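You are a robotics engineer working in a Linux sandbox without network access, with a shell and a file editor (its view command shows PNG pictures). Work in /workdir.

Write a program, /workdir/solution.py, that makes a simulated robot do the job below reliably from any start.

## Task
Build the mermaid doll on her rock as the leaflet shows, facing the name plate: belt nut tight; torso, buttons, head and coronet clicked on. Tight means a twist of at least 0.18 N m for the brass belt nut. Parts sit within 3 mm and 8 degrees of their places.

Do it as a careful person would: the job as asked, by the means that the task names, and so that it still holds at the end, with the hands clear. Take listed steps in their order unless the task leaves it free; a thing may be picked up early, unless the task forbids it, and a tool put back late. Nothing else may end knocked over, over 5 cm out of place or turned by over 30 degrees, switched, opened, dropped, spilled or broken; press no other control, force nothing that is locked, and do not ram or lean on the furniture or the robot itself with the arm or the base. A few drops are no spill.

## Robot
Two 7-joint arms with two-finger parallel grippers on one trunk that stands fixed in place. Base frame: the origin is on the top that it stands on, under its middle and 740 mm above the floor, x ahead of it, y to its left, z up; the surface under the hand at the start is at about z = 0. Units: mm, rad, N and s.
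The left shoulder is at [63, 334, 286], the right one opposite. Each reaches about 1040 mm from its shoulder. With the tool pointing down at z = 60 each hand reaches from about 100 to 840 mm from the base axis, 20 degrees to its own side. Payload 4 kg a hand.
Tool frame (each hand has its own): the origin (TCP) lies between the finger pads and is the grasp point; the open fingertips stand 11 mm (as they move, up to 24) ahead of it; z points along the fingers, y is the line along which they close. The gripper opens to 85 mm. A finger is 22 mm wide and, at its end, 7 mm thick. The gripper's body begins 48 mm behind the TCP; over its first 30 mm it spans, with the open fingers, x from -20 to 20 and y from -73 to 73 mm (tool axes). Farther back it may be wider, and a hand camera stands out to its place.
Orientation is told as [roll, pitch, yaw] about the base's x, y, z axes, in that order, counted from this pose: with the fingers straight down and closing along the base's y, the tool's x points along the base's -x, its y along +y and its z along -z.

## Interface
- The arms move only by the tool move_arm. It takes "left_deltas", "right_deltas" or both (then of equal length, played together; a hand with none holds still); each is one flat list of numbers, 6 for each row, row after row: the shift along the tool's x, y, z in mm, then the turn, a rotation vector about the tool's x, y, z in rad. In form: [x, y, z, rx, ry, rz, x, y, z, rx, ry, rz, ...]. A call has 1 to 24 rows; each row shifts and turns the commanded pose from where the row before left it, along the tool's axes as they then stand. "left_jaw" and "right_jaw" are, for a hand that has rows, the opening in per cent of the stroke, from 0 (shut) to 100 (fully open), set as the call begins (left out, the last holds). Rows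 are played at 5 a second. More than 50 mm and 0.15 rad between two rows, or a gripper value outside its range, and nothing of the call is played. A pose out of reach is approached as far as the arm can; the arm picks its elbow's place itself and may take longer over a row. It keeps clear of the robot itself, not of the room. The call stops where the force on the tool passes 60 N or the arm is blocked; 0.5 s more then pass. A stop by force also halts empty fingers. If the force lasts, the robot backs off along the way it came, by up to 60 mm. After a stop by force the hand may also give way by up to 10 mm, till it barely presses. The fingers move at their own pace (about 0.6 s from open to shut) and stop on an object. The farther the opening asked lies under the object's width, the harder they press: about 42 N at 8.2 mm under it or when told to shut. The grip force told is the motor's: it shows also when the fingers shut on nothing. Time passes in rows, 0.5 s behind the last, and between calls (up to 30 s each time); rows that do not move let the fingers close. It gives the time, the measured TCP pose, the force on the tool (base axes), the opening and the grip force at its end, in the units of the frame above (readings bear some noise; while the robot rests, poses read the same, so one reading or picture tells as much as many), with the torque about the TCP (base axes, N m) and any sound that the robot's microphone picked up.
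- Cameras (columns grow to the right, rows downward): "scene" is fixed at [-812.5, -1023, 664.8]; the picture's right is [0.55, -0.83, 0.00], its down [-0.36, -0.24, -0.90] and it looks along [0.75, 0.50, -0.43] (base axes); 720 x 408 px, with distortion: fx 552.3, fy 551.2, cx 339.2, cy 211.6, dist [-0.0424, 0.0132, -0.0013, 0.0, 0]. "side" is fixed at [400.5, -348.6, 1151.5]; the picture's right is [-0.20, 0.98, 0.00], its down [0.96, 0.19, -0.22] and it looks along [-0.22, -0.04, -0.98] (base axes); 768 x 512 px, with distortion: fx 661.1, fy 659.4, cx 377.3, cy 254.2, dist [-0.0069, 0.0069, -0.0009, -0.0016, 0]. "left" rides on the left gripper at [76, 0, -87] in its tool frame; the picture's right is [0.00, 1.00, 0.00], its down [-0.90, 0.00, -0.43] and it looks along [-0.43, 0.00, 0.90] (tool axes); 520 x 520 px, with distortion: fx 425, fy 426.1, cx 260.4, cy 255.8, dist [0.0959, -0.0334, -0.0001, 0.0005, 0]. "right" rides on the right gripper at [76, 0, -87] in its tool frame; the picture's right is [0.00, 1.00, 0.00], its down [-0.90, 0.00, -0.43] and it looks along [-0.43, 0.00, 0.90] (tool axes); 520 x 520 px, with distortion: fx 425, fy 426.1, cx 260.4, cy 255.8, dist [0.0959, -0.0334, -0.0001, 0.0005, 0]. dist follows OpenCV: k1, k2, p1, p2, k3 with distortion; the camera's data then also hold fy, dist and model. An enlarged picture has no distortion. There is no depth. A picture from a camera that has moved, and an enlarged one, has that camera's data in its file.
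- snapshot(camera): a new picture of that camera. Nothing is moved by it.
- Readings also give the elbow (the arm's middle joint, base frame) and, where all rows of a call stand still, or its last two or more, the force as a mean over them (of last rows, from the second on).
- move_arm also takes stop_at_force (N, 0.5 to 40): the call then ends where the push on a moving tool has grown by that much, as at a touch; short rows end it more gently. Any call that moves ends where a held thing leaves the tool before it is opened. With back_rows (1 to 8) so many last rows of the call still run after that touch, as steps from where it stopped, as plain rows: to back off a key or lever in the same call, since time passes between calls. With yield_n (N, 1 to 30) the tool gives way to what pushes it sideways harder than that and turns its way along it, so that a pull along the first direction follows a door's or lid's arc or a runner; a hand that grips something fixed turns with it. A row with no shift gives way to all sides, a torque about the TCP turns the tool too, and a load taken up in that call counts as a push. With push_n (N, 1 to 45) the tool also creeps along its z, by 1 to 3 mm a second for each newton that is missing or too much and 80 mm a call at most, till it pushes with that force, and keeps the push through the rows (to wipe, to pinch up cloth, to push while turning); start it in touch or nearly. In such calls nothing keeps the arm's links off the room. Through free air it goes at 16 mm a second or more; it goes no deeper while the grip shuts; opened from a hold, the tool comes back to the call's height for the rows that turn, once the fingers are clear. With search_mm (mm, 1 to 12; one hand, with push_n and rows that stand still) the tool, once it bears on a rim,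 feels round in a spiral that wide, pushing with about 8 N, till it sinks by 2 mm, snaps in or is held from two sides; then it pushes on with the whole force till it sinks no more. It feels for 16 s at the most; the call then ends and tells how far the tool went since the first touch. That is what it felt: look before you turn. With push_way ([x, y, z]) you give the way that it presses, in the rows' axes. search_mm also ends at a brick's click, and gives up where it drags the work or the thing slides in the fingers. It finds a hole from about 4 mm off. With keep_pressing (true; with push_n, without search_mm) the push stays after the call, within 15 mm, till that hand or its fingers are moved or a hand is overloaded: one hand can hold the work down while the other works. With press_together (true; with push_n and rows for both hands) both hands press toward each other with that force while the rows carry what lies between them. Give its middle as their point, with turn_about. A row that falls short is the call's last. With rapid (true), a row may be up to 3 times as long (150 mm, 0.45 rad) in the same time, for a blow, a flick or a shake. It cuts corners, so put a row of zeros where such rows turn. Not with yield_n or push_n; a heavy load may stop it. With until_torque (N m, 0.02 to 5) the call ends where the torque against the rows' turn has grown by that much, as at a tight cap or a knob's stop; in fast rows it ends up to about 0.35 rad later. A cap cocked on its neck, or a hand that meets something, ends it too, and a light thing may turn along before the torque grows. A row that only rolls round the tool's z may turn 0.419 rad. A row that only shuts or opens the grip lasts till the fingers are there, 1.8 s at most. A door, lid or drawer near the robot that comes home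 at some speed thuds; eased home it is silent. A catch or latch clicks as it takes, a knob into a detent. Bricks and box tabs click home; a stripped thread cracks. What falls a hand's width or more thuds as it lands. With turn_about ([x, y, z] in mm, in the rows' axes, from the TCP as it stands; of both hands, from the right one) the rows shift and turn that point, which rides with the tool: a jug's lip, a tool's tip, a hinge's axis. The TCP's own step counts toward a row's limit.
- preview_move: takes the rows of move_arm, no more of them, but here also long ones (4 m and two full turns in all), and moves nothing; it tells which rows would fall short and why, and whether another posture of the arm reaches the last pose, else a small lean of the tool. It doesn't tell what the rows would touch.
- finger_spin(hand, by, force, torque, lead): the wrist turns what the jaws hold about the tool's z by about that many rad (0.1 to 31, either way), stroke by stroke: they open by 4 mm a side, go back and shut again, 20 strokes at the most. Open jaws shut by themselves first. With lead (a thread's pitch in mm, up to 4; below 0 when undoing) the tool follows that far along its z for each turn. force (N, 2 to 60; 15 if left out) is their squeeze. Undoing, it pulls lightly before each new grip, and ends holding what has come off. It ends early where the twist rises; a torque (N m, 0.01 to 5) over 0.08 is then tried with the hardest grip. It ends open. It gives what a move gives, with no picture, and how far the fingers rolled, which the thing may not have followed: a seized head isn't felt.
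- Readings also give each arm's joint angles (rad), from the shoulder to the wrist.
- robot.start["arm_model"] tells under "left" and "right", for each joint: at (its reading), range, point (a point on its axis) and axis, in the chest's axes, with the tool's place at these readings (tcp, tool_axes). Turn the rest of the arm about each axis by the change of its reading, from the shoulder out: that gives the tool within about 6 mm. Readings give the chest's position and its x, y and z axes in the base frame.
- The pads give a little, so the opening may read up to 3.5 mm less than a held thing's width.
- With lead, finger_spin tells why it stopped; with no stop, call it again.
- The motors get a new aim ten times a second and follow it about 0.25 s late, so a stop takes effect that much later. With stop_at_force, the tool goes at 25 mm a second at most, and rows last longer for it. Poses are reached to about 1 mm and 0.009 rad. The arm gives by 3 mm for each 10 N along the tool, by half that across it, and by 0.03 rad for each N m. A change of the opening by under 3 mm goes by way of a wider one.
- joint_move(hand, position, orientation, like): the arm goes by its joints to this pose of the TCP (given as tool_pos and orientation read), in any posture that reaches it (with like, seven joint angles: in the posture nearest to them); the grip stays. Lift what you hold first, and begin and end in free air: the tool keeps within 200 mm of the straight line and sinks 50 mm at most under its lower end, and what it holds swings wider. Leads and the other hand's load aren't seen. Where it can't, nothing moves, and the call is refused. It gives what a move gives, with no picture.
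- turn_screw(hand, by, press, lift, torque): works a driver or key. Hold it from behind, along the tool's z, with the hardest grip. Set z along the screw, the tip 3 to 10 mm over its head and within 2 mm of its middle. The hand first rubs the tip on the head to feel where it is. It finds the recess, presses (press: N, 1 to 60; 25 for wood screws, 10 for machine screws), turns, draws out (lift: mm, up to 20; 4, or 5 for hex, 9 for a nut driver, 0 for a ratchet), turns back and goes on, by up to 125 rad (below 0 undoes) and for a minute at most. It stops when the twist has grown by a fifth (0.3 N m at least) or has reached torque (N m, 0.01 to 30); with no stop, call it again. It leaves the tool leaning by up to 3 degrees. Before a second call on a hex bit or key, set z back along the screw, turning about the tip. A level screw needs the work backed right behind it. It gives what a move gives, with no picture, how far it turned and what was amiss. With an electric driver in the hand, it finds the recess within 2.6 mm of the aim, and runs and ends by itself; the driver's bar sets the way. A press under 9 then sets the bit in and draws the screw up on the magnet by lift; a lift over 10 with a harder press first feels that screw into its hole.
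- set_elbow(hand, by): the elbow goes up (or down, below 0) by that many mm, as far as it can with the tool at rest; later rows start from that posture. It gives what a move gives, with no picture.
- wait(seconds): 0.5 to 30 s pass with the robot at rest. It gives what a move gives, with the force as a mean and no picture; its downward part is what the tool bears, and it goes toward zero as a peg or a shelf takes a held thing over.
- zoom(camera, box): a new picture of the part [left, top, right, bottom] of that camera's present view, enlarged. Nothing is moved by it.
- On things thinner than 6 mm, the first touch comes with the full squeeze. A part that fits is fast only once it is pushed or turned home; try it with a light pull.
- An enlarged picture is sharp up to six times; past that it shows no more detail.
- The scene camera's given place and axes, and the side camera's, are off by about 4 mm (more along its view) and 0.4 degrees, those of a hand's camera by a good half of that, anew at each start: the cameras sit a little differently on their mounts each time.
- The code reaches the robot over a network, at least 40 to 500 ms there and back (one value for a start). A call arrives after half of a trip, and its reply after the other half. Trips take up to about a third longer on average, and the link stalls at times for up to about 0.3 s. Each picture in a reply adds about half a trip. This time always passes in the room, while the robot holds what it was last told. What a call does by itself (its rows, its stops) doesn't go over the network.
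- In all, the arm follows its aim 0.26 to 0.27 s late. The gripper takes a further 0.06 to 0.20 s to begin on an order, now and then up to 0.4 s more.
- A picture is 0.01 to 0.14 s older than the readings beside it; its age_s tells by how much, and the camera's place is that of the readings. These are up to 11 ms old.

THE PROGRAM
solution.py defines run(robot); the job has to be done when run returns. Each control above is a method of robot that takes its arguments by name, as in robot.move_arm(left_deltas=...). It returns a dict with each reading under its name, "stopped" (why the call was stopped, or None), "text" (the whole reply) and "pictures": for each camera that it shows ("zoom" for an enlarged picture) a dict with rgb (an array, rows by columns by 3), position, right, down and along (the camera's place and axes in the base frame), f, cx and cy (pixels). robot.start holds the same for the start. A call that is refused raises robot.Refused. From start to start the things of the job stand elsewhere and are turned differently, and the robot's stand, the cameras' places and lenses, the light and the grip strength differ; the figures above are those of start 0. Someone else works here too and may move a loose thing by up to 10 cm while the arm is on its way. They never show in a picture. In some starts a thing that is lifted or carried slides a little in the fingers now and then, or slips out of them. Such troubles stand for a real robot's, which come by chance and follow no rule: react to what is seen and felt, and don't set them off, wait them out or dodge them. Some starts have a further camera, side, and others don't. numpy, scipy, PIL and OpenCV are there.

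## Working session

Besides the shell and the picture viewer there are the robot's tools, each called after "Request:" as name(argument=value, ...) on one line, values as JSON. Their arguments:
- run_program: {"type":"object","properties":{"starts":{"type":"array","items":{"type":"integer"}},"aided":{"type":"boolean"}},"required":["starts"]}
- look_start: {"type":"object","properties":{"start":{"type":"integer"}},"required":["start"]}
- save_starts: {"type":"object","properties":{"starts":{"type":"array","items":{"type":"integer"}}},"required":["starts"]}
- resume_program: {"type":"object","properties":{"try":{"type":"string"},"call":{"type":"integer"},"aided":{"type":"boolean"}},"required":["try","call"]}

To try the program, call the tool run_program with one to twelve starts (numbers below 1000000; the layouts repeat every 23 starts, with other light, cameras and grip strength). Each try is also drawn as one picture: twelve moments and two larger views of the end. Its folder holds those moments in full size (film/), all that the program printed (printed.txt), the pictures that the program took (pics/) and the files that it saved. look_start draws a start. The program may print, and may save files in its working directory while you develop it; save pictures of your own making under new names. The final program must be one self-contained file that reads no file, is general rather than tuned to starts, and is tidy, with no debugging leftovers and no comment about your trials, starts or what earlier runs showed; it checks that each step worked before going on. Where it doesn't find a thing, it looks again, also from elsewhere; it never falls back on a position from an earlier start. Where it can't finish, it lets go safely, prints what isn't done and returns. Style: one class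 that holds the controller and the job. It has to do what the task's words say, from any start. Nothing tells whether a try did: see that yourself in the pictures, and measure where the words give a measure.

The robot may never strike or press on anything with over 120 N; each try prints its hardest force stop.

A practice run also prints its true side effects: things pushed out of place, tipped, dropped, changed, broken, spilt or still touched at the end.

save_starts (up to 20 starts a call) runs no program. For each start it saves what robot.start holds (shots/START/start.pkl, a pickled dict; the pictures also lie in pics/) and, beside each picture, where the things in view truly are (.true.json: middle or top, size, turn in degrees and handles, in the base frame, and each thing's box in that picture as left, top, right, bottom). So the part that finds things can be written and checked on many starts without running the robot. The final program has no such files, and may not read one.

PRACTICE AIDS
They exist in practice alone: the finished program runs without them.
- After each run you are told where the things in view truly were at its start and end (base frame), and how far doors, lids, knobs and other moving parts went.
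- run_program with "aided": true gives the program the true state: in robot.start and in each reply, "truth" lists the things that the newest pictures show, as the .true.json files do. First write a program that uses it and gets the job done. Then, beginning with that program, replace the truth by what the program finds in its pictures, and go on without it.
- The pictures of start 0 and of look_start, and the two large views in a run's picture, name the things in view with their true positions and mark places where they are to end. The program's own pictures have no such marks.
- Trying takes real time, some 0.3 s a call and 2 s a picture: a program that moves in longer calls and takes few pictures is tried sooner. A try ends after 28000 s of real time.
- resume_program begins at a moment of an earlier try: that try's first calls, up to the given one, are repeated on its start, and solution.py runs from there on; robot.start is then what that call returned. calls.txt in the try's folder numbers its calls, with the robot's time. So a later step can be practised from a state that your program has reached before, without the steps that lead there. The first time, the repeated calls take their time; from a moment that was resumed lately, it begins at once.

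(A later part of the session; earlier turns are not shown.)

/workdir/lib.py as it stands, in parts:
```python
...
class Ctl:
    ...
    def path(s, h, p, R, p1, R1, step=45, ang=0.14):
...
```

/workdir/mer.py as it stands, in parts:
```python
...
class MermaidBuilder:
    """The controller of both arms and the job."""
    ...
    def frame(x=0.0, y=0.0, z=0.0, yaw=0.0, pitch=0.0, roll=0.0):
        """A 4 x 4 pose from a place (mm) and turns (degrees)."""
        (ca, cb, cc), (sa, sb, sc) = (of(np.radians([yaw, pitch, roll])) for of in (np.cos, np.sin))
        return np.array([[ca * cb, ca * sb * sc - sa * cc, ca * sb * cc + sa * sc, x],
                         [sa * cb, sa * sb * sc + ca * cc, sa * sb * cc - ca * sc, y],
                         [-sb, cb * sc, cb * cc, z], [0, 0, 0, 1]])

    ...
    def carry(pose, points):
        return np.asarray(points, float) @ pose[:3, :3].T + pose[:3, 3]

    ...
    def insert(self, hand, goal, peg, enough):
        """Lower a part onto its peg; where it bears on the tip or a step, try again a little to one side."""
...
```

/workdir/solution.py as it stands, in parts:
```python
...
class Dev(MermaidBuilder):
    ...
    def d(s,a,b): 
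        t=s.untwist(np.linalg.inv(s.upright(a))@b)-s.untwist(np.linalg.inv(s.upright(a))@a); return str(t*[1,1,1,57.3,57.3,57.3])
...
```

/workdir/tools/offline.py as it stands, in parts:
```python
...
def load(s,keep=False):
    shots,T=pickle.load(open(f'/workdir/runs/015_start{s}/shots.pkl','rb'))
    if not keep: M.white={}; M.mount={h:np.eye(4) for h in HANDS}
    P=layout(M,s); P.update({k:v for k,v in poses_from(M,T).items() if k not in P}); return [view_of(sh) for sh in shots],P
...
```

```bash
cd /workdir; cat src/70_job.py
```

```text
    # ------------------------------------------------------------------ taking a part

    def see_load(self, hand, free=False):
        """Measure how a part lies between the fingers; returns the view."""
        name, held, width = self.load[hand]
        if self.has_slipped(hand):
            raise Setback("the %s has slipped out" % name)
        view = self.close_up(hand, self.carry(self.tool(hand) @ held, self.clouds[name]), 8)
        pose, others = view["tool"] @ held, self.company(view, name)
        axes = view["tool"] @ self.frame(z=self.fingertip(width) - 5)
        turn = bool(PARTS[name].period) or abs(held[2, 2]) < 0.8
        firm = (1, 0.5, 0.2, 1.5, 1.5, 4 * turn) if free else (0.4, 0.2, 0.1, 0.4, 0.7, turn)
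        match, slid = (self.fit([view], self.shapes[name], pose, spread, reach, others, axes)
                       for spread, reach in ((firm, 2), ((2, 0.4, 3, 1, 6, 3 * turn), 7)))
        pose = slid.pose if slid.score > match.score + 0.07 else match.pose
        if name == "head":
            pose = self.faced(view, pose, 12, pose)
        self.load[hand] = Load(name, np.linalg.inv(view["tool"]) @ pose, width)
        self.aim[hand] = view["tool"]
        return view

    def doubt(self, name):
        """Give up where a part seemed to be, so that it is looked for again."""
        self.blanks.append(self.carry(self.poses[name], self.clouds[name].mean(0)))
        self.lose(name, *["tray"] * (name in ON_TRAY and name not in self.taken))

    def grasp(self, name, choice, squeeze=STROKE):
        """Come down on a part, looking on the way, and shut the fingers to so far under its width."""
        _, hand, grip, width = choice
        planned, pads = self.poses[name], self.frame(z=self.fingertip(width) - 4)
        tool = (planned if self.is_tipped(planned) else self.upright(planned)) @ grip
        self.use(hand)
        self.travel(hand, self.shifted(tool, UP * 70), width + 12)
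        for height, doubt in ((14, 12), (0, 3)):
            turns = (0, -10, 10) if PARTS[name].period or self.is_tipped(planned) else (0,)
            match, view = self.examine(hand, name, self.poses[name], doubt, turns)
            if match.score < STILL_SEEN:
                self.doubt(name)
                raise Setback("the %s is not where it was" % name)
            self.poses[name], self.aim[hand] = match.pose, view["tool"]
            if np.linalg.norm(self.carry(match.pose - planned, self.clouds[name]), axis=1).mean() > 7:
                raise Setback("the %s has moved" % name)
            change, place = match.pose @ np.linalg.inv(planned), (tool @ pads)[:3, 3]
            goal = self.turned(tool @ pads, self.yaw_of(change)) @ np.linalg.inv(pads)
            goal = self.shifted(goal, self.carry(change, place) - place + UP * height)
            level = self.shifted(goal, UP * max(view["tool"][2, 3] - goal[2, 3] - 8, 0))
            if self.move(hand, level, goal, step=5 if height else 3, stop_at_force=7, rest=1)["stopped"]:
                self.failed.append((hand, tool))
                raise Setback("the fingers met something on their way to the %s" % name)
        self.jaws(hand, width - squeeze)
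        if abs(self.opening(hand) + 0.5 - width) > 3.5:
            self.failed.append((hand, tool))
            self.doubt(name)
            raise Setback("the fingers did not shut on the %s" % name)
        held = np.linalg.inv(self.tool(hand)) @ self.poses[name]
        self.load[hand] = Load(name, self.shifted(held, [0, -(held @ grip)[1, 3], 0]), width)
        self.slipped, self.setbacks = False, 0
        self.taken.add(name)
        self.lose(name)
        self.see_load(hand, free=True)

    def lift(self, name, choice):
        self.grasp(name, choice)
        self.check(self.rise(choice.hand, 18, step=3, stop_at_force=12))
        self.check(self.rise(choice.hand, 55 - min(self.clouds[name][:, 2].min(), 0) / 2, step=5, stop_at_force=15))

    def let_go(self, hand, rise, back=0):
        """Open the fingers a little, draw them back and then up; returns where the part was let go."""
        name, held, _ = self.load[hand]
        pose = self.tool(hand) @ held
        self.jaws(hand, self.opening(hand) + 8)
        self.load[hand], self.poses[name] = None, pose
        away = self.aim[hand] @ self.frame(z=-back)
        self.check(self.move(hand, self.shifted(away, UP * (5 if back else 20)), self.shifted(away, UP * max(rise, 25)),
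                             step=(6, 25)))
        return pose

    def leave(self, hand, back=0):
        """Let a part go on the table; unless it stands there, it will have to be looked for."""
        name = self.load[hand].name
        pose = self.let_go(hand, 70, back)
        if self.is_tipped(pose) or pose[2, 3] > 5:
            self.lose(name)
        else:
            self.poses[name] = self.frame(*pose[:2, 3], 0, self.yaw_of(pose))

    def set_down(self, hand):
        """Put the part that a hand holds on a free spot of the table."""
        self.see_load(hand)
        tool, back = self.choose_place(hand), self.retreat(hand)
        self.travel(hand, self.shifted(tool, UP * 45))
        self.move(hand, self.shifted(tool, UP * 7), self.shifted(tool, -UP), step=(5, 1.2), stop_at_force=3)
        self.leave(hand, back)

    def slide(self, name):
        """Shift a part that stands on the table, just clear of it, to where it is easier to take, if that can be."""
        if self.is_tipped(self.poses[name]) or self.poses[name][2, 3] > 3:
            return False
        choice, place = self.choose_slide(name)
        if choice is None:
            return False
        shift, hand = place[:3, 3] - self.poses[name][:3, 3], choice.hand
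        self.grasp(name, choice, 3 if name == "fin" else 6)
        start = self.aim[hand]
        self.check(self.move(hand, self.shifted(start, UP * 3), self.shifted(start, shift + UP * 3), step=(2, 5),
                             stop_at_force=8))
        self.rise(hand, -3.5, step=1, stop_at_force=3)
        self.leave(hand)
        return True

    def move_out(self, name, spare):
        """Take a part in any way and set it down on a free spot, as upright as can be, if it can be taken."""
        found = [(choice.cost + way[0], k, choice) for k, choice in enumerate(self.all_takes(name, STEEP, spare))
                 for way in self.rightings(name, choice.grip, choice.width)[:1]]
        if found:
            self.lift(name, min(found)[2])
            self.set_down(self.hand)
        return bool(found)

    def rake(self, name):
        """Drag a part into the open with shut fingers behind it or on top of it, in another way each time."""
        ways = list(itertools.islice(self.rakes(name), 1 + self.raked[name] % 5))
        if not ways:
            return False
        hand, touch, stroke, presses = ways[-1]
        self.raked[name] += 1
        self.use(hand)
        self.travel(hand, self.shifted(touch, UP * 45), 0)
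        reply = self.move(hand, self.shifted(touch, UP * 12), self.shifted(touch, UP * -5 * presses), step=(4, 1),
                          stop_at_force=2.5)
        if reply["stopped"]:
            self.rise(hand, -1.2, rest=1)
        self.move(hand, self.shifted(self.aim[hand], stroke), step=4, stop_at_force=8)
        self.poses[name] = self.shifted(self.poses[name], stroke / 2)
        self.lose(name)
        self.check(self.rise(hand, 45, step=8))
        return True

    def make_room(self, name):
        """Slide the nearest loose part away from this one, if there is one that can be slid."""
        near = sorted((np.linalg.norm(pose[:2, 3] - self.poses[name][:2, 3]), other)
                      for other, pose in self.poses.items() if other in PARTS and other not in (name, *self.mounted))
        return any(self.slide(other) for distance, other in near if distance < 110)

    def take(self, name):
        """Get a part into a hand, with a grip in which it can be fitted."""
        for turn in range(6):
            if name in ON_TRAY and name not in self.taken and "tray" not in self.poses:
                self.search("tray")
            if name not in self.poses:
                self.search(name)
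            choice = self.choose(name, self.poses[name], spare=int(turn < 4))
            if (choice is None or choice.cost > 36 and turn == 0) and self.slide(name):
                continue
            if choice:
                return self.lift(name, choice)
            if not (self.move_out(name, 1) or self.make_room(name) or self.move_out(name, 0) or self.rake(name)):
                break
        raise Setback("there is no free grip on the %s" % name)

    # ------------------------------------------------------------------ fitting a part

    def see_doll(self, hand, *unsure):
        """Measure where the rock now stands with all that is on it; unsure parts don't count."""
        doll = {name: self.poses[name] for name in ("rock", *self.mounted)}
        sure = {name: pose for name, pose in doll.items() if name not in unsure}
        points = np.vstack([self.carry(pose, self.clouds[name][::5]) for name, pose in doll.items()])
        view = self.close_up(hand, points, 3)
        rock, others = doll["rock"], self.company(view, *sure)
        match = self.fit([view], self.merged(rock, sure), rock, (2, 2, 0, 0, 0, 1), 4, others)
        if match.score < SEEN:
            self.lose(*doll)
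            raise Setback("the rock is not where it was")
        self.poses.update({name: match.pose @ np.linalg.inv(rock) @ pose for name, pose in doll.items()})

    def peg_of(self, name):
        """The pieces of its host's shape that a part goes over."""
        part = PARTS[name]
        return [piece for piece in self.shapes[part.host] if piece["colour"] in ("brass", "wood")
                and np.linalg.norm(piece["middle"][:2] - part.place[:2]) < 3]

    def see_peg(self, hand, name):
        """Measure a part's host and then its peg alone."""
        part = PARTS[name]
        seat, host = self.seat(name), self.poses[part.host]
        view = self.close_up(hand, self.carry(seat, [[0, 0, max(part.peg - 45, -8)], [0, 0, part.peg]]), 38)
        others = self.company(view, part.host)
        if part.host != "rock":
            host = self.fit([view], self.shapes[part.host], host, (0.7, 0.7, 0, 0, 0, 1), 2, others).pose
        peg = self.peg_of(name)
        rest = [piece for piece in self.shapes[part.host] if all(piece is not other for other in peg)]
        self.poses[part.host] = self.fit([view], peg, host, (0.6, 0.6, 0, 0, 0, 0), 2, others + [(rest, host)]).pose

    def sight_height(self, name, tool):
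        """How far above its seat a held part must be for the camera to see the tip of its peg."""
        seat, peg = self.seat(name), PARTS[name].peg
        eye = self.carry(tool, CAMERA[:3, 3])
        for height in peg + np.arange(30, 110, 10):
            view = dict(pose=self.frame(*eye + UP * height), f=1.0, centre=np.zeros(2))
            view["pose"] = view["pose"] @ POINTING_DOWN
            view["inverse"] = np.linalg.inv(view["pose"])
            pixels = self.project(view, self.carry(seat, [[0, 0, peg + 8]]))
            if self.first_hits(view, pixels, [(self.shapes[name], self.shifted(seat, UP * height))])[1][0] < 0:
                return height
        return peg + 70

    def lower(self, hand, goal, peg):
        """Look at a held part and bring it down to a goal until it touches; returns how far above it stays."""
        here = self.see_load(hand)["tool"]
        tool = goal @ np.linalg.inv(self.load[hand].pose)
        way = here[2, 3] - tool[2, 3]
        marks = [(way - 0.7, 1.5), (way - 7, 1.0), (peg - 30, 2.0), (6, 5.0)]
        marks = [(height, step) for k, (height, step) in enumerate(marks)
                 if 0 < height < min([way] + [mark[0] for mark in marks[:k]])] + [(-1, 1.5)]
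        self.move(hand, *(self.shifted(tool, UP * height) for height, _ in marks), step=[step for _, step in marks],
                  stop_at_force=6)
        return self.tool(hand)[2, 3] - tool[2, 3]

    def insert(self, hand, goal, peg, enough):
        """Lower a part onto its peg; where it bears on the tip or a step, try again a little to one side."""
        centre, lowest, tries, free = np.zeros(3), peg, 0, self.force(hand)
        for _ in range(24):
            offset = centre + PECKS[tries] * (1 if lowest > peg - 3 else 0.7)
            left = self.lower(hand, self.shifted(goal, offset), peg)
            if left < enough or self.clicked:
                return
            tries += 1
            if left < lowest - 3:
                centre, lowest, tries = offset, left, 0
            if tries == len(PECKS):
                break
            self.rise(hand, 2.5, step=2.5, rest=3)
            side = (self.force(hand) - free) * [1, 1, 0]
            if np.linalg.norm(side) > 1.3:
                centre, tries = offset + side * (0.7 / np.linalg.norm(side) + 0.15), 0
        raise Setback("the %s does not go down on its peg" % self.load[hand].name)

    def press(self, hand, name):
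        """Press down, harder each time, until there is a click."""
        for force in (14, 24, 36):
            if not self.clicked:
                self.rise(hand, -force / 3 - 6, step=1.2, stop_at_force=force)
        if self.clicked:
            self.fast.add(name)

    def clear_height(self, name):
        """How far above its seat a held part is clear of its peg and of the doll round it."""
        seat, points = self.seat(name), self.obstacles()
        top = points[np.linalg.norm(points[:, :2] - seat[:2, 3], axis=1) < 60, 2].max()
        return max(top - seat[2, 3] - self.clouds[name][:, 2].min(), PARTS[name].peg) + 12

    def put(self, hand):
        """Bring the part that a hand holds down on its peg and let it go."""
        name, held, width = self.load[hand]
        part, grip, seat = PARTS[name], np.linalg.inv(held), self.seat(name)
        points, now = self.around(name, seat), np.linalg.inv(self.aim[hand])
        cost, _, spin = min((self.ending(hand, name, spin @ grip, width, seat, points, 0)
                             + 1.2 * np.linalg.norm(self.untwist(now @ seat @ spin @ grip)[3:]), k, spin)
                            for k, spin in enumerate(self.spins(name)))
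        fall, tool, clear = self.fall(name, grip, width), seat @ spin @ grip, self.clear_height(name)
        if cost == np.inf or self.setbacks > 2:
            self.failed.append((hand, tool))
            self.set_down(hand)
            raise Setback("the %s can't be fitted with this grip" % name)
        over = self.shifted(tool, UP * max(self.sight_height(name, tool), clear + 3))
        aside = self.lean_of(tool @ POINTING_DOWN) > 42 or self.gap(hand, over, width, points, 0.5) < 3
        self.use(hand)
        if aside:
            self.go_and_see(hand, self.carry(seat, UP * part.peg), 260, (0, -12, -25))
        else:
            self.travel(hand, over)
        self.see_doll(hand)
        self.see_peg(hand, name)
        goal, self.clicked = self.seat(name) @ spin, False
        if aside:
            self.travel(hand, self.shifted(goal @ grip, UP * (clear + 20)))
        self.check(self.move(hand, self.shifted(goal @ grip, UP * clear), step=18, rest=3))
        self.see_load(hand)
        tool = self.shifted(goal, UP * (part.peg + 3)) @ np.linalg.inv(self.load[hand].pose)
        way = self.aim[hand][2, 3] - tool[2, 3]
        self.check(self.move(hand, self.shifted(tool, UP * max(way - 4, 3)), self.shifted(tool, UP * 3), tool,
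                             step=(3, 5, 1.5), stop_at_force=7, rest=3))
        if part.fixing == "thread":
            enough = 9
        elif part.peg > 20:
            enough = 4.5 + min(fall, 10)
        else:
            enough = max(part.peg - 5, 0.55 * part.peg)
        self.insert(hand, self.shifted(goal, UP * fall), part.peg - fall, enough)
        if part.fixing == "click":
            self.press(hand, name)
        self.mounted.append(name)
        self.let_go(hand, part.peg - fall + 25)

    # ------------------------------------------------------------------ checking a part and putting it right

    def inspect(self, name):
        """Measure a part on its peg: how far it stands above its seat and how far it is turned."""
        part, shape = PARTS[name], self.shapes[name]
        top = int(np.clip(self.poses[name][2, 3] - self.seat(name)[2, 3], 0, part.peg))
        hand = self.go_and_see(self.hand, self.middle(name, self.seat(name)), 190 + 0.6 * part.peg, (0, 15, -12, -25))
        self.see_doll(hand, name)
        seat = self.seat(name)
        view = self.close_up(hand, np.vstack([self.carry(self.shifted(seat, UP * height), self.clouds[name])
                                              for height in (0, top)]), 10)
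        others, spread = self.company(view, name), (0.5, 0.5, 3, 1.5, 1.5, 8 * bool(part.period))
        low = self.frame(*seat[:3, 3], self.yaw_of(self.poses[name]))
        match = self.fit([view], shape, low, spread, 4, others)
        if match.score < 1.6 * SEEN:
            turns = (0, -14, 14, -28, 28, -42, 42) if part.period else (0,)
            starts = [self.shifted(self.turned(low, turn), UP * height)
                      for height in range(0, top + 12, 6) for turn in turns[:3 if height else None]]
            other = self.best(self.fit([view], shape, start, spread, 4, others) for start in starts)
            match = other if other.score > match.score + 0.03 else match
        self.poses[name] = match.pose
        if match.score < STILL_SEEN:
            self.lose(name)
            raise Setback("the %s is not on its peg" % name)
        height = match.pose[2, 3] - seat[2, 3]
        if height < SEATED:
            self.poses[name] = self.fit([view], shape, self.frame(*seat[:3, 3], self.yaw_of(match.pose)),
                                        (0.4, 0.4, 0, 0, 0, spread[5]), 2, others).pose
        if name == "head":
            self.poses[name] = self.faced(view, self.poses[name], 24, self.poses[name])
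        return height, self.wrap(self.yaw_of(self.poses[name]) - self.yaw_of(seat), part.period) if part.period else 0

    def poke(self, name, *wishes, **options):
        """The hand, made ready, and the tool's pose for touching a part with the fingertips."""
        choice = (self.choose_poke(name, *wishes, **options)
                  or self.choose_poke(name, *wishes, **options, spare=0))
        if choice is None:
            raise Setback("the fingertips can't get at the %s" % name)
        self.use(choice.hand)
        return choice.hand, choice.grip

    def push_down(self, name):
        """Push a part home with a fingertip on either side of its peg."""
        part, cloud, seat = PARTS[name], self.clouds[name], self.seat(name)
        opening = 0 if part.fixing else 21 if name == "necklace" else 13
        out = np.hypot(cloud[:, 0], cloud[:, 1])
        top = cloud[(out >= opening / 2) & (out < opening / 2 + 9), 2].max()
        high = self.frame(*seat[:2, 3], self.poses[name][2, 3], self.yaw_of(self.poses[name]))
        low = self.shifted(high, UP * (seat[2, 3] - high[2, 3]))
        hand, tip = self.poke(name, (0, 0, top), opening, [high, low])
        over = self.shifted(low @ tip, UP * (max(part.peg, cloud[:, 2].max()) - top + 25))
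        self.travel(hand, over, opening)
        self.clicked = False
        self.move(hand, self.shifted(high @ tip, UP * 6), self.shifted(low @ tip, UP * 6),
                  self.shifted(low @ tip, UP * -4), step=(5, 3, 1.5), stop_at_force=8)
        if part.fixing == "click":
            self.press(hand, name)
        self.rise(hand, 10, step=5)
        self.check(self.move(hand, over, step=20))

    def grasp_on_peg(self, name, squeeze):
        choice = self.choose(name, self.poses[name])
        if choice is None:
            raise Setback("there is no free grip on the %s" % name)
        self.grasp(name, choice, squeeze)
        return choice.hand

    def take_off(self, name):
        """Take a part that has proved to be upside down off its peg, and set it down on the table."""
        hand = self.grasp_on_peg(name, STROKE)
        if self.rise(hand, self.clear_height(name) + 15, step=3, stop_at_force=4)["stopped"]:
            self.mounted.append(name)
            self.let_go(hand, PARTS[name].peg + 25)
            raise Setback("the %s does not come off" % name)
        self.fallen.discard(name)
        self.load[hand] = self.load[hand]._replace(pose=self.flipped(name, self.load[hand].pose))
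        self.set_down(hand)

    def turn_part(self, name, turn):
        """Grip a part on its peg and turn it, as far as it goes easily."""
        goal = self.turned(self.poses[name], turn)
        hand = self.grasp_on_peg(name, 4)
        grip = np.linalg.inv(self.load[hand].pose)
        pose = self.aim[hand] @ self.load[hand].pose
        turn = self.wrap(self.yaw_of(goal) - self.yaw_of(pose))
        arc = [self.turned(pose, step) @ grip for step in np.linspace(0, turn, 5 + int(abs(turn) / 3))[1:]]
        self.move(hand, *arc, until_torque=0.15, rest=2)
        self.mounted.append(name)
        self.let_go(hand, PARTS[name].peg + 25)

    def turn_fin(self, turn):
        """Nudge the fin round the rod by this turn, with shut fingers between its lobes."""
        pose, seat = self.poses["fin"], self.seat("fin")
        hand, tip = self.poke("fin", (0, -66, 3), 0, [pose, seat], clear=2.5)
        for slack in np.sign(turn) * np.arange(0, 25, 0.5):
            x, y, z = self.carry(np.linalg.inv(self.frame(yaw=slack) @ tip), self.clouds["fin"]).T
            if ((np.abs(x) < 11.3) & (np.abs(y) < 7.3) & (z < self.fingertip(0))).any():
                break
        self.travel(hand, self.shifted(pose @ tip, UP * 45), 0)
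        self.check(self.move(hand, pose @ tip, step=4, stop_at_force=6, rest=1))
        arc = [self.turned(pose, step) @ tip for step in np.linspace(0, turn + slack, 6)[1:]]
        self.move(hand, *arc, step=1.5, stop_at_force=6, rest=2)
        self.poses["fin"] = self.turned(pose, turn)
        self.check(self.move(hand, seat @ tip, self.shifted(seat @ tip, UP * 45), step=(3, 10)))

    def tighten(self):
        """Spin the nut down its thread until the twist rises."""
        seat = self.seat("nut")
        hand, tip = self.poke("nut", (0, 0, 5), PARTS["nut"].grips[0].width + 8, [seat], tilts=(0,))
        self.travel(hand, self.shifted(seat @ tip, UP * 50), PARTS["nut"].grips[0].width + 8)
        for _ in range(4):
            self.check(self.move(hand, seat @ tip, step=4, stop_at_force=7, rest=2))
            reply = self.call("finger_spin", hand=hand, by=20, force=20, torque=NUT_TORQUE, lead=1)
            self.aim[hand] = self.tool(hand)
            tip = self.turned(tip, self.yaw_of(self.aim[hand] @ np.linalg.inv(seat @ tip)))
            if "twist" in (reply["stopped"] or ""):
                self.fast.add("nut")
                break
        self.check(self.rise(hand, 50, step=10))

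    def add(self, name):
        """Take a part, fit it, check it and put right what is amiss."""
        part = PARTS[name]
        self.fitted.discard(name)
        if "rock" not in self.poses:
            self.search("rock")
        for mending in range(6):
            if name not in self.mounted:
                if not self.load[self.hand]:
                    self.take(name)
                self.put(self.hand)
            height, turn = self.inspect(name)
            if part.fixing == "thread" and height < 10 and (name not in self.fast or height > SEATED):
                self.tighten()
                if height < SEATED and name not in self.fast:
                    self.take_off(name)
            elif name == "frill" and name in self.fallen and 2.1 < height < 4.5:
                self.take_off(name)
            elif height > SEATED or part.fixing and name not in self.fast and mending < 2:
                self.push_down(name)
            elif abs(turn) < (7 if mending > 2 else 3.5 if name == "fin" else 4.5):
                self.fitted.add(name)
                return
            elif name == "fin":
                self.turn_fin(-turn)
            else:
                self.turn_part(name, -turn)
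        raise Setback("the %s does not sit right" % name)

    # ------------------------------------------------------------------ the job

    def note_fall(self, hand):
        """Note where a part that has left the fingers may be: on its peg, or somewhere under the hand."""
        name, held, _ = self.load[hand]
        pose, self.load[hand] = self.tool(hand) @ held, None
        if PARTS[name].host in self.poses and np.linalg.norm((pose - self.seat(name))[:2, 3]) < 6:
            self.poses[name] = pose
            self.mounted.append(name)
        else:
            self.missing[name] = pose
            self.fallen.add(name)
        if self.room is not None and np.linalg.norm((pose - self.room)[:2, 3]) < 200:
            self.struck |= self.fitted & set(FREE_TO_TURN) - ({"fin"} if "nut" in self.fast else set())

    def recover(self):
        """After a setback, note a part that has left the fingers and draw the hand up into free air."""
        hand = self.hand
        self.setbacks += 1
        if self.has_slipped(hand):
            self.note_fall(hand)
        if not self.load[hand]:
            self.jaws(hand, self.opening(hand) + 9)
        here = self.aim[hand] = self.tool(hand)
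        if here[2, 3] < 80 or not self.is_free(hand, [here], self.opening(hand), self.obstacles(), 25):
            self.rise(hand, 60, step=5, stop_at_force=15, rest=2)

    def attempt(self, step, *arguments):
        """Try a step several times; returns whether it was done."""
        for _ in range(10):
            try:
                step(*arguments)
                return True
            except (Setback, self.robot.Refused) as setback:
                print("Setback: %s." % setback)
                self.recover()
        return False

    def finish(self):
        """Set down what is still held and fold both arms away."""
        if self.load[self.hand]:
            self.set_down(self.hand)
        for hand in sorted(HANDS, key=lambda hand: hand != self.hand):
            self.park(hand)

    def assemble(self):
        if self.attempt(self.survey):
            for name in PARTS:
                if not self.attempt(self.add, name):
                    break
                while self.struck:
                    self.attempt(self.add, self.struck.pop())

    def within(self, seconds, step, *arguments):
        """Do a step, but break it off after so many seconds; returns whether it came to its end."""
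        self.deadline = self.readings["time"] + seconds
        try:
            step(*arguments)
        except Overdue:
            print("This takes too long.")
            return False
        return True

    def build(self):
        if not self.within(PATIENCE, self.assemble):
            self.within(30, self.recover)
        self.within(200, self.attempt, self.finish)
        left = [name for name in PARTS if name not in self.fitted]
        print("Not done: %s." % ", ".join(left) if left else "The mermaid is built.")


def run(robot):
    MermaidBuilder(robot).build()
```

```bash
cd /workdir; ls shots | head -40; ls shots/0 shots/0/pics; ls runs | tail -15; ls runs/028_start462 | head; cat tools/vv.py; cat dev.py | head -60
```

```text
0
1
10
11
12
13
14
15
16
17
18
19
2
20
21
22
3
4
5
6
7
8
9
shots/0:
pics
start.pkl

shots/0/pics:
000_left.json
000_left.png
000_left.true.json
000_right.json
000_right.png
000_right.true.json
000_scene.json
000_scene.png
000_scene.true.json
000_side.json
000_side.png
000_side.true.json
027_start249
027_start250
027_start251
028_start461
028_start462
028_start464
028_start465
028_start466
028_start467
028_start470
028_start472
028_start475
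028_start477
028_start478
028_start482
calls.txt
film
film.png
log.txt
pics
printed.txt
solution.py
state_blue_tail_section_279.pkl
state_coral_154.pkl
state_coronet_605.pkl
"""Loads the pictures (v/NNN.pkl) of a dev run, with the program's state at that moment."""
import sys; sys.path.insert(0,'/workdir'); sys.path.insert(0,'/workdir/tools')
from offline import *
def vload(run,k):
    f=glob.glob(f'/workdir/runs/{run}')[0] if '_' in str(run) else None
    d=pickle.load(open(f'{f}/v/{k:03d}.pkl','rb')); p=dict(d['picture']); p['rgb']=cv2.imdecode(p['rgb'],1)
    M.__dict__.update(d['state']); M.load={h:l and Load(*l) for h,l in M.load.items()}
    M.readings[d['hand']+'_opening']=d['opening']; v=M.make_view(d['hand'],p); v['name']='%s #%d %s'%(run[:3]+'/'+run.split('start')[1],k,d['tag']); v['truth']=d['truth']; v['raw']=p['rgb']
    return v
def known(v):
    P=dict(M.poses); l=M.load[v['side']]
    if l: P[l.name]=v['tool']@l.pose
    return P
if __name__=='__main__':
    a=sys.argv[1:]; n=int(a.pop(0)); size=int(a.pop(0)); ims=[]; ov=False
    for x in a:
        if x=='o': ov=True
        elif x=='n': ov=False
        elif '_' in x: run=x
        else:
            ks=range(int(x.split('-')[0]),int(x.split('-')[-1])+1)
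            for k in ks:
                v=vload(run,k); ims.append(overlay(v,M.company(v) if ov else [],size))
    sheet(ims,n)
def settle(**aims):
    """Readings that fit the aims."""
    M.aim.update(aims)
    for h in HANDS:
        T=M.aim[h]; M.readings[h+'_tool_pos']=T[:3,3]; M.readings[h+'_orientation']=Rotation.from_matrix((T@POINTING_DOWN)[:3,:3]).as_euler('xyz')
        q=M.posture(h,T); M.readings[h+'_joint angles']=np.zeros(7) if q is None else q; M.readings.setdefault(h+'_opening',85.)
def tilt_of(T): return np.degrees(np.arcsin(-T[2,0]))
import sys; sys.path.insert(0,'/workdir')
from lib import *
import mer
from mer import *
M=MermaidBuilder.__new__(MermaidBuilder)
HE=np.array([1.2,-4.0,-1.2,-2.2e-3,-0.5e-3,-2.5e-3]); W=np.array([150,135,118.])
def sview(n,run='009_start1',he=HE):
    d=pickle.load(open(f'/workdir/runs/{run}/{n}.pkl','rb')); v=M.make_view(d,M.camera_pose(d)@M.twist(he),W); v['raw']=d['rgb']; v['given']=M.camera_pose(d); v['name']=n; return v
def overlay(v,things,size=400,others=(),crop=None):
    im=np.clip(v['rgb']*170,0,255).astype(np.uint8)[...,::-1].copy(); o=np.zeros(2)
    if crop is not None:
        c,r=crop; o=c-r; k=size/(2*r); im=cv2.warpAffine(im,np.array([[k,0,-k*o[0]],[0,k,-k*o[1]]]),(size,size),flags=cv2.INTER_CUBIC)
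    else: k=size/im.shape[1]; im=cv2.resize(im,None,fx=k,fy=k,interpolation=cv2.INTER_AREA); o=o+0.5/k-0.5
    for i,(p,T) in enumerate(things):
        for u in M.outline(v,p,T,[t for j,t in enumerate(things) if j!=i]+list(others))['pixels']:
            cv2.circle(im,tuple(np.round((u-o)*k*16).astype(int)),12,(0,255,0),-1,cv2.LINE_AA,4)
    cv2.putText(im,v.get('name',''),(3,12),0,0.45,(0,255,255),1)
    return im
def sheet(ims,n,out='/tmp/g.png'):
    ims=list(ims)
    while len(ims)%n: ims.append(np.zeros_like(ims[0]))
    cv2.imwrite(out,np.vstack([np.hstack(ims[i:i+n]) for i in range(0,len(ims),n)]))
```

View /workdir/start0/pics/000_scene.png

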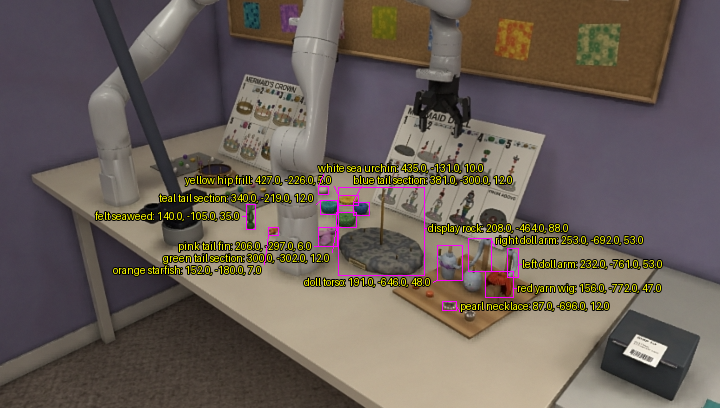

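```bash
cd /workdir; cat > /tmp/wall.py <<'E'
import json,cv2,numpy as np,sys
sys.path.insert(0,'/workdir')
from mer import *
M=MermaidBuilder.__new__(MermaidBuilder)
for s in (0,):
    c=json.load(open(f'shots/{s}/pics/000_scene.json')); print(c)
    K=np.array([[c.get('fx',c.get('f')),0,c['cx']],[0,c['fy'],c['cy']],[0,0,1]])
    R=np.array([c['right'],c['down'],c['along']]).T; p=np.array(c['position'])
    room=M.frame(208,-464,0,-99)
    for px,z in (((32,175),0),((218,126),0),((100,157),0),((0,386),-740),((100,345),-740),((0,372),-740)):
        u=cv2.undistortPoints(np.array([[px]],float),K,np.array(c['dist']))[0,0]; d=R@np.r_[u,1]
        P=p+d*(z-p[2])/d[2]; print(px,P.round(),M.carry(np.linalg.inv(room),P).round())
im=cv2.imread('shots/0/pics/000_scene.png'); im=cv2.resize(im[:408,:360],None,fx=2.5,fy=2.5,interpolation=cv2.INTER_CUBIC); cv2.imwrite('/tmp/g.png',np.clip(im*1.6,0,255).astype(np.uint8))
E
python3 /tmp/wall.py; grep -n -i -B6 -A8 "force on the tool\|60 N\|blocked" runs/028_start462/log.txt | cut -c1-260 | head -60
```

```text
{'position': [-812.5, -1023.0, 664.8], 'right': [0.5522, -0.8337, 0.0], 'down': [-0.3606, -0.2389, -0.9016], 'along': [0.7517, 0.4979, -0.4326], 'f': 552.3, 'cx': 339.2, 'cy': 211.6, 'fy': 551.2, 'dist': [-0.0424, 0.0132, -0.0013, 0.0, 0], 'model': 'radial', 'age_s': 0.026}
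(32, 175) [ 17. 732.   0.] [-1152.  -375.     0.]
(218, 126) [748. 611.   0.] [-1146.   366.     0.]
(100, 157) [247. 694.   0.] [-1150.  -142.     0.]
(0, 386) [-250.  806. -740.] [-1183.  -651.  -740.]
(100, 345) [  94.  706. -740.] [-1138.  -296.  -740.]
(0, 372) [-212.  879. -740.] [-1261.  -625.  -740.]
54-[115 209s]  lower left 0.4 of 10 F [0.4 3.5 2.2]
55-[116 211s]  jaws 48: w 48.8 grip 0 dz 1.4 [0.5 0.  0.4]
56-[119 214s]  doll #45 0.77 [ 0.1 -0.6 -0.   0.   0.  -0. ]
57-[120 214s]  INSPECT #46 starfish 0.85 height 1.3 lean 0.0 turn 0.4 xy [ 0.3 -0.2]
58-[120 214s] == seaweed real 252 cpu 14
59-[120 214s]  grasp seaweed right cost 28 tilt 6 w 21 lean 0
60:[123 223s]    ['swing'] joint_move stopped (left hand): the force on the tool passed its limit at 60 N (the readings are from after the stop)  F [ 0.  -0.3  0. ] w 85.0 z 433.4
61:[123 223s] Setback: a move was stopped: stopped (left hand): the force on the tool passed its limit at 60 N (the readings are from after the stop); the commanded pose is now the measured one.
62-[124 224s]  jaws 94: w 85.0 grip 0 dz 23.9 [ 0.6  0.3 -0.3]
63-[124 224s] == seaweed real 261 cpu 14
64-[124 224s]  grasp seaweed right cost 28 tilt 6 w 21 lean 0
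65-[126 228s]  jaws 33: w 33.3 grip 0 dz 0.0 [ 0.7 -0.1  0.7]
66-[130 239s]  examine #47 r seaweed 0.81 [151.6 -96.2  -0. ] -82 d [-0.3 -1.  -0.   0.  -0.  -1. ]
67-[132 243s]  examine #48 r seaweed 0.78 [151.3 -96.2   0. ] -82 d [ 0.  -0.3  0.   0.   0.  -0.5]
68-[134 246s]  jaws -64: w 20.8 grip 42 dz 0.6 [ 0.8  0.5 -0.3]
69-[135 246s]  load #49 0.70/0.70 [ 0.1 -0.3 -0.   0.4  1.2  0.3] w 20.8 to seat 
```

View /tmp/g.png

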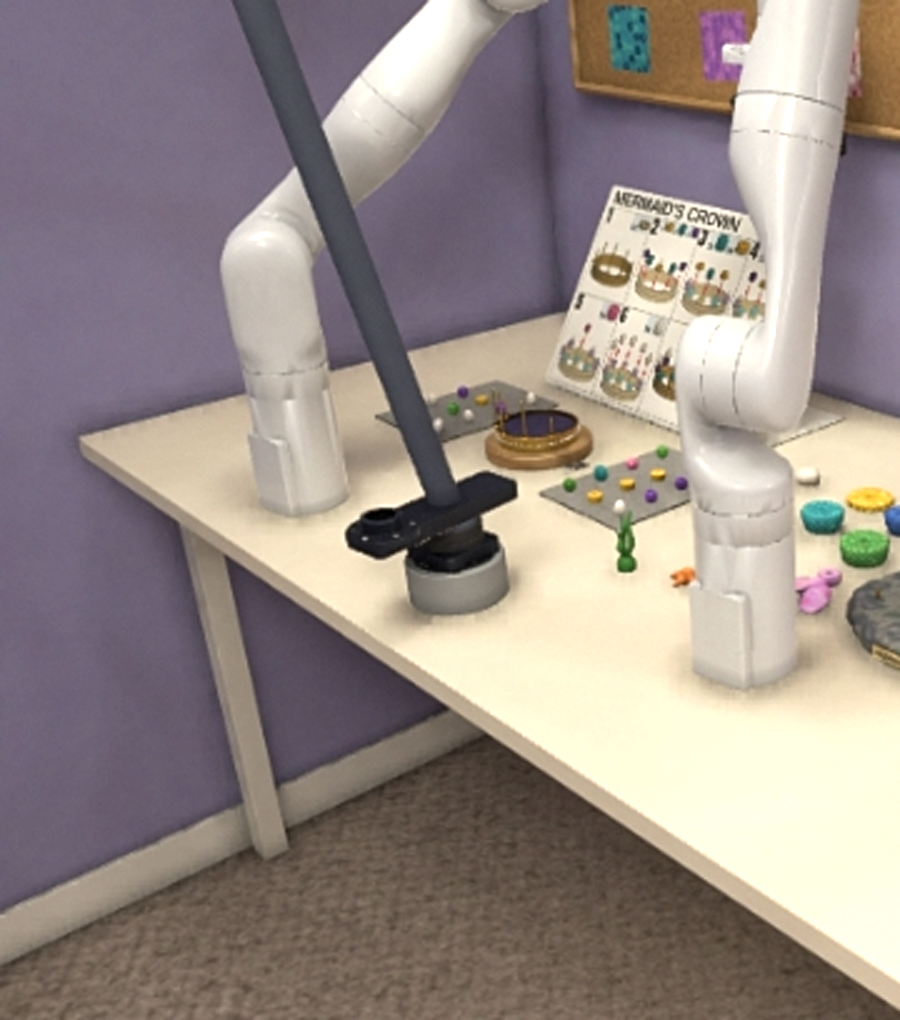

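```bash
cd /workdir; cp -r src src_ctx11; grep -n "== coronet" runs/028_start475/log.txt | head -2; awk '/== coronet/{f=1} f' runs/028_start475/log.txt | cut -c1-200 | head -50; cat src/20_fit.py
```

```text
332:[557 1143s] == coronet real 1518 cpu 45
342:[571 1172s] == coronet real 1546 cpu 46
[557 1143s] == coronet real 1518 cpu 45
[557 1143s]  grasp coronet left cost 4 tilt 0 w 20 lean 0
[559 1146s]  jaws 32: w 32.8 grip 0 dz -0.7 [ 0.4  0.6 -0.1]
[562 1157s]  examine #203 l coronet 0.82 [ 153.  -158.7    8. ] -108 d [-0.2 -0.4  0.   0.   0.  -0. ]
[564 1160s]  examine #204 l coronet 0.86 [ 153.  -158.6    8. ] -108 d [-0.1  0.   0.   0.   0.  -0.2]
[566 1164s]  jaws -64: w 20.5 grip 41 dz 0.4 [ 0.2 -0.3 -0.8]
[567 1164s]  load #205 0.80/0.81 [-0.5  0.1 -0.  -0.1 -0.5 -0.6] w 20.5 to seat 
[569 1167s]    ['lift'] move_arm stopped in row 3 (left hand): the held thing left the tool  F [ 0.  -0.8  0. ] w 0.0 z 60.4
[569 1167s] Setback: a move was stopped: stopped in row 3 (left hand): the held thing left the tool; the commanded pose is now the measured one.
[570 1168s]  jaws 9: w 9.8 grip 0 dz 1.2 [-0.2  0.5 -0.1]
[571 1172s] == coronet real 1546 cpu 46
[571 1172s]  search ('coronet',)
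[573 1175s]  jaws 85: w 85.0 grip 0 dz 0.5 [-0.9  0.8 -0.3]
[586 1210s]  LYING #206-209 coronet none [18.5 19.9 24.9 27.  24.5 26.2] cpu 5 []
[599 1244s]  LYING #210-214 coronet none [12.  12.5 11.5 10.6 19.5 18.7] cpu 5 []
[608 1262s]  LYING #215-219 coronet [ 508.1 -110.1   14. ] lean 116 [29.3 33.3 36.  40.6 46.3 41.9] cpu 5 []
[608 1262s]  SLIDE coronet False
[608 1262s]  RAKE coronet False
[608 1262s] Setback: there is no free grip on the coronet.
[609 1286s]  jaws 94: w 85.0 grip 0 dz -0.0 [-0.5 -0.1  0.2]
[609 1286s] == coronet real 1683 cpu 83
[609 1286s]  SLIDE coronet False
[609 1286s]  RAKE coronet False
[609 1286s] Setback: there is no free grip on the coronet.
[610 1309s]  jaws 94: w 85.0 grip 0 dz 0.0 [ 0.8  0.5 -0.6]
[610 1309s] == coronet real 1715 cpu 105
[610 1309s]  SLIDE coronet False
[610 1309s]  RAKE coronet False
[610 1309s] Setback: there is no free grip on the coronet.
[611 1332s]  jaws 94: w 85.0 grip 0 dz 0.0 [-0.1 -0.4 -1.2]
[611 1332s] == coronet real 1749 cpu 128
[611 1332s]  SLIDE coronet False
[611 1332s]  RAKE coronet False
[611 1332s] Setback: there is no free grip on the coronet.
[612 1356s]  jaws 94: w 85.0 grip 0 dz 0.0 [0.5 0.3 0.3]
[612 1356s] == coronet real 1783 cpu 151
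[612 1356s]  SLIDE coronet False
[612 1356s]  RAKE coronet False
[612 1356s] Setback: there is no free grip on the coronet.
[613 1379s]  jaws 94: w 85.0 grip 0 dz 0.0 [-0.1 -0.8  0.8]
[613 1379s] == coronet real 1814 cpu 173
[613 1379s]  SLIDE coronet False
[613 1379s]  RAKE coronet False
[613 1379s] Setback: there is no free grip on the coronet.
[614 1402s]  jaws 94: w 85.0 grip 0 dz 0.0 [0.4 0.5 0. ]
[614 1402s] == coronet real 1846 cpu 195
[614 1402s]  SLIDE coronet False
[614 1402s]  RAKE coronet False
[614 1402s] Setback: there is no free grip on the coronet.
[615 1425s]  jaws 94: w 85.0 grip 0 dz 0.0 [ 0.6 -0.4 -0.2]
    # ------------------------------------------------------------------ fitting shapes to pictures

    def project(self, view, points):
        seen = self.carry(view["inverse"], points)
        return seen[..., :2] / np.maximum(seen[..., 2:], 1.0) * view["f"] + view["centre"]

    @staticmethod
    def rays(view, pixels):
        """Directions in the base frame, scaled so that their factor is the depth."""
        flat = (np.asarray(pixels, float) - view["centre"]) / view["f"]
        return np.concatenate([flat, np.ones_like(flat[..., :1])], -1) @ view["pose"][:3, :3].T

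    def on_level(self, view, pixels, height):
        rays, eye = self.rays(view, pixels), view["pose"][:3, 3]
        return eye + rays * (height - eye[2]) / np.minimum(rays[..., 2:], -1e-3)

    def first_hits(self, view, pixels, things):
        """For each pixel the depth, the thing's number and the colour of what it shows."""
        rays = self.rays(view, pixels)
        depth = np.full(len(rays), np.inf)
        number = np.full(len(rays), -1)
        colour = np.full(len(rays), "", dtype="U12")
        square = (rays ** 2).sum(1)
        for k, (pieces, pose) in enumerate(things):
            eye = (view["pose"][:3, 3] - pose[:3, 3]) @ pose[:3, :3]
            ways = rays @ pose[:3, :3]
            for piece in pieces:
                to = piece["middle"] - eye
                near = np.flatnonzero(to @ to - (ways @ to) ** 2 / square < piece["radius"] ** 2)
                if not len(near):
                    continue
                planes = piece["planes"]
                slope = ways[near] @ planes[:, :3].T
                cut = -(planes[:, :3] @ eye + planes[:, 3]) / np.where(np.abs(slope) < 1e-9, 1e-9, slope)
                enter = np.where(slope < 0, cut, 0).max(1)
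                hit = (enter < np.where(slope < 0, np.inf, cut).min(1)) & (enter < depth[near])
                depth[near[hit]], number[near[hit]], colour[near[hit]] = enter[hit], k, piece["colour"]
        return depth, number, colour

    def outline(self, view, pieces, pose, others=()):
        """Visible outline points of a shape: places on it, pixels, outward normals and colours."""
        scale = view["f"] / max(self.carry(view["inverse"] @ pose, pieces[0]["middle"])[2], 30)
        step = max(2.0, 0.7 * scale)
        found = []
        for k, piece in enumerate(pieces):
            if piece["colour"] not in COLOURS:
                continue
            pixels = self.project(view, self.carry(pose, piece["points"]))
            first = cv2.convexHull(pixels.astype(np.float32), returnPoints=False).ravel()
            second = np.roll(first, -1)
            edge = pixels[second] - pixels[first]
            length = np.linalg.norm(edge, axis=1) + 1e-9
            ends = np.cumsum(length)
            along = np.arange(step / 2, min(ends[-1], 4000), step)
            i = np.searchsorted(ends, along)
            share = (1 - (ends[i] - along) / length[i])[:, None]
            found.append((piece["points"][first[i]] * (1 - share) + piece["points"][second[i]] * share,
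                          edge[i, ::-1] * [1, -1] / length[i, None], np.full(len(i), piece["colour"], dtype="U12"),
                          np.c_[np.full(len(i), k), first[i], second[i], share]))
        points, normals, colours, source = (np.concatenate(column) for column in zip(*found))
        placed = self.carry(pose, points)
        pixels, depth = self.project(view, placed), self.carry(view["inverse"], placed)[:, 2]
        keep = ((pixels > 4) & (pixels < np.array(view["rgb"].shape[1::-1]) - 5)).all(1) & (depth > 20)
        things = [(pieces, pose), *others, *view["hand"]]
        for offset in (0.3, 0.9, -0.3):
            i = np.flatnonzero(keep)
            hit, number, colour = self.first_hits(view, pixels[i] + normals[i] * offset * max(scale, 2.5), things)
            if offset > 0:
                keep[i] = (number < 0) | ((colour != colours[i]) & (hit > depth[i] - 0.5))
            else:
                keep[i] = (number < 0) | ((number == 0) & (colour == colours[i]))
        return dict(points=points[keep], pixels=pixels[keep], normals=normals[keep], colours=colours[keep],
                    source=source[keep], scale=scale)

    @staticmethod
    def chroma(rgb):
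        """Two shade-free colour coordinates; the table is at their origin."""
        red, green, blue = np.moveaxis(rgb, -1, 0)
        return np.stack([red - green, (red + green - 2 * blue) / 3 ** 0.5], -1) / (rgb.sum(-1) + 0.06)[..., None]

    @staticmethod
    def mismatch(chroma, colour):
        """How far colours lie from a named one, in units of its spread."""
        hue, strength, across, along = COLOURS[colour]
        cos, sin = np.cos(np.radians(hue)), np.sin(np.radians(hue))
        return np.hypot((chroma[..., 0] * cos + chroma[..., 1] * sin - strength) / along,
                        (chroma[..., 1] * cos - chroma[..., 0] * sin) / across)

    def edges(self, view, line, reach):
        """Edges across an outline within a reach (mm): their offsets (pixels) and weights."""
        reach = max(reach, *(2.5 * ROUGHNESS.get(colour, 0) for colour in set(line["colours"])))
        pitch = max(0.5, reach * line["scale"] / 18)
        blur = round(max(0.7, min(0.6 * pitch, 3.0)) * 2) / 2
        if blur not in view["blurred"]:
            view["blurred"][blur] = cv2.GaussianBlur(view["rgb"], (0, 0), blur)
        side = int(np.ceil(max(2.5, 0.3 * line["scale"]) / pitch))
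        offsets = np.arange(-18 - side, 19 + side) * pitch
        grid = (line["pixels"][:, None] + line["normals"][:, None] * offsets[:, None]).astype(np.float32)
        rgb = cv2.remap(view["blurred"][blur], grid[..., 0], grid[..., 1], cv2.INTER_LINEAR,
                        borderMode=cv2.BORDER_REPLICATE)
        slope = np.linalg.norm(np.gradient(rgb, axis=1), axis=-1)
        left, middle, right = (slope[:, side + k:side + k + 37] for k in (-1, 0, 1))
        where = offsets[side:-side] + pitch * np.clip(
            0.5 * (right - left) / np.maximum(2 * middle - left - right, 1e-9), -0.5, 0.5)
        inner, outer = rgb[:, :37], rgb[:, 2 * side:]
        contrast = np.linalg.norm(inner - outer, axis=-1) / (np.linalg.norm(inner + outer, axis=-1) / 2 + 0.15)
        weight = ((middle >= left) & (middle > right)) * contrast ** 2 / (contrast ** 2 + 0.1 ** 2)
        chroma, lighter = self.chroma(rgb), np.log((inner.sum(-1) + 0.1) / (outer.sum(-1) + 0.1))
        for colour in set(line["colours"]):
            rows = line["colours"] == colour
            off = self.mismatch(chroma[rows], colour)
            cue = 2 * (off[:, 2 * side:] - off[:, :37])
            cue += 30 * np.maximum((colour in LIGHTER) * lighter[rows], (colour in DARKER) * -lighter[rows])
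            gain = 1 / (1 + np.exp(np.clip(2.5 - cue, -20, 20)))
            weight[rows] *= (0.15 + 0.85 * gain) / (1 + (off[:, :37] / 3) ** 4)
        return where, weight

    def fit(self, views, pieces, pose, spread, reach=3.0, others=(), axes=None, camera=(0,) * 6):
        """Move a shape until its outline lies on the edges in the views.

        spread is how far (mm, degrees) it may shift and turn along the axes, which are its own unless given;
        camera is the same for the camera on its mount. The score is the share of the outline that found an edge."""
        axes = pose if axes is None else axes
        body = np.linalg.inv(axes) @ pose
        spread = np.maximum(np.r_[spread, camera] * np.tile(np.repeat([1, np.pi / 180], 3), 2), 1e-6)
        prior, state, score = np.diag(spread ** -2.0), np.zeros(12), 0.0
        for span in (reach, reach / 2, reach / 4 + 0.3, 0.8, 0.8)[0 if reach > 1.6 else 1:]:
            here, mount = axes @ self.twist(state[:6]), self.twist(state[6:])
            rows, offsets, weights, noise = [], [], [], []
            for view in views:
                view = dict(view, pose=view["pose"] @ mount, inverse=np.linalg.inv(view["pose"] @ mount))
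                line = self.outline(view, pieces, here @ body, others)
                if len(line["points"]) < 4:
                    continue
                where, weight = self.edges(view, line, span)
                local = self.carry(body, line["points"])
                seen = self.carry(view["inverse"] @ here, local)
                drift = np.c_[line["normals"], -(line["normals"] * seen[:, :2]).sum(1) / seen[:, 2]]
                drift *= view["f"] / seen[:, 2:] / line["scale"]
                pull = drift @ (view["inverse"] @ here)[:3, :3]
                rows.append(np.c_[drift @ (view["inverse"] @ axes)[:3, :3], np.cross(local, pull),
                                  -drift, np.cross(drift, seen)])
                offsets.append(where / line["scale"])
                weights.append(weight)
                noise.append(np.hypot([ROUGHNESS.get(colour, 0.2) for colour in line["colours"]], 0.5 / line["scale"]))
            if not rows:
                return Match(pose, 0.0, np.eye(4))
            rows, offsets, weights, noise = (np.concatenate(a) for a in (rows, offsets, weights, noise))
            step = np.zeros(12)
            for width in np.array([0.6, 0.5, 0.4, 0.3, 0.25, 0.2]) * span:
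                sigma = np.maximum(width, noise)
                belief = weights * np.exp(-0.5 * ((offsets - (rows @ step)[:, None]) / sigma[:, None]) ** 2)
                total = belief.sum(1)
                trust = total / (total + 0.25) / sigma ** 2 / 6
                aim = (belief * offsets).sum(1) / (total + 1e-9)
                step = np.linalg.solve((rows.T * trust) @ rows + prior, rows.T @ (trust * aim) - prior @ state)
            state += step
            miss = (offsets - (rows @ step)[:, None]) / (1.5 * noise[:, None])
            score = float((weights * np.exp(-0.5 * miss ** 2)).max(1).sum() / (len(rows) + 5))
        return Match(axes @ self.twist(state[:6]) @ body, score, self.twist(state[6:]))

    def matches(self, view, pieces, guesses, span, count=1, others=(), apart=0):
        """Slide a shape's outline, drawn at each guess, up to span mm over a picture.

        Returns the best poses and scores; with apart (mm), only the best one at each place."""
        colour = next(piece["colour"] for piece in pieces if piece["colour"] in COLOURS)
        corners = np.vstack([piece["points"] for piece in pieces])
        middle = (corners.min(0) + corners.max(0)) / 2
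        scale = view["f"] / max(self.carry(view["inverse"] @ guesses[0], middle)[2], 30)
        shrink = min(1.0, 44 / (scale * np.ptp(corners, axis=0).max()))
        small = cv2.GaussianBlur(cv2.resize(view["rgb"], None, fx=shrink, fy=shrink, interpolation=cv2.INTER_AREA),
                                 (0, 0), 0.8)
        down, right = np.gradient(np.log(small + 0.12), axis=(0, 1))
        total = (right ** 2 + down ** 2).sum(-1) + 0.04 ** 2
        maps = [(right ** 2 - down ** 2).sum(-1) / total, 2 * (right * down).sum(-1) / total,
                1 / (1 + (self.mismatch(self.chroma(small), colour) / 2.5) ** 4)]
        found = []
        for guess in guesses:
            line = self.outline(view, pieces, guess, others)
            own = line["colours"] == colour
            if own.sum() < 8:
                continue
            anchor = self.carry(guess, line["points"][own].mean(0))
            centre = (self.project(view, anchor) + 0.5) * shrink - 0.5
            rim, (nx, ny) = (line["pixels"][own] + 0.5) * shrink - 0.5 - centre, line["normals"][own].T
            half = int(np.abs(rim).max()) + 4
            sums = []
            for picture, weight, inset in zip(maps, (nx ** 2 - ny ** 2, 2 * nx * ny, 1.0), (0, 0, 1.5)):
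                kernel = np.zeros((2 * half + 1, 2 * half + 1), np.float32)
                u, v = np.round(rim - inset * np.c_[nx, ny] + half).astype(int).T
                np.add.at(kernel, (v, u), weight / len(rim))
                sums.append(cv2.filter2D(picture.astype(np.float32), -1, kernel, borderType=cv2.BORDER_CONSTANT))
            score = (sums[0] + sums[1]) * sums[2]
            v, u = np.nonzero((score == cv2.dilate(score, np.ones((7, 7)))) & (score > 0.08))
            near = np.flatnonzero(np.hypot(u - centre[0], v - centre[1]) < span * scale * shrink + 1)
            for k in near[np.argsort(-score[v[near], u[near]])[:count]]:
                place = self.on_level(view, (np.array([u[k], v[k]]) + 0.5) / shrink - 0.5, anchor[2])
                found.append(Match(self.shifted(guess, place - anchor), float(score[v[k], u[k]]), None))
        best, marks = [], middle[None] if apart else corners[::7]
        for match in sorted(found, key=lambda match: -match.score):
            if len(best) < count and all(np.linalg.norm(self.carry(match.pose - other.pose, marks), axis=1).mean()
                                         > max(apart, 4 / (scale * shrink)) for other in best):
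                best.append(match)
        return best
```

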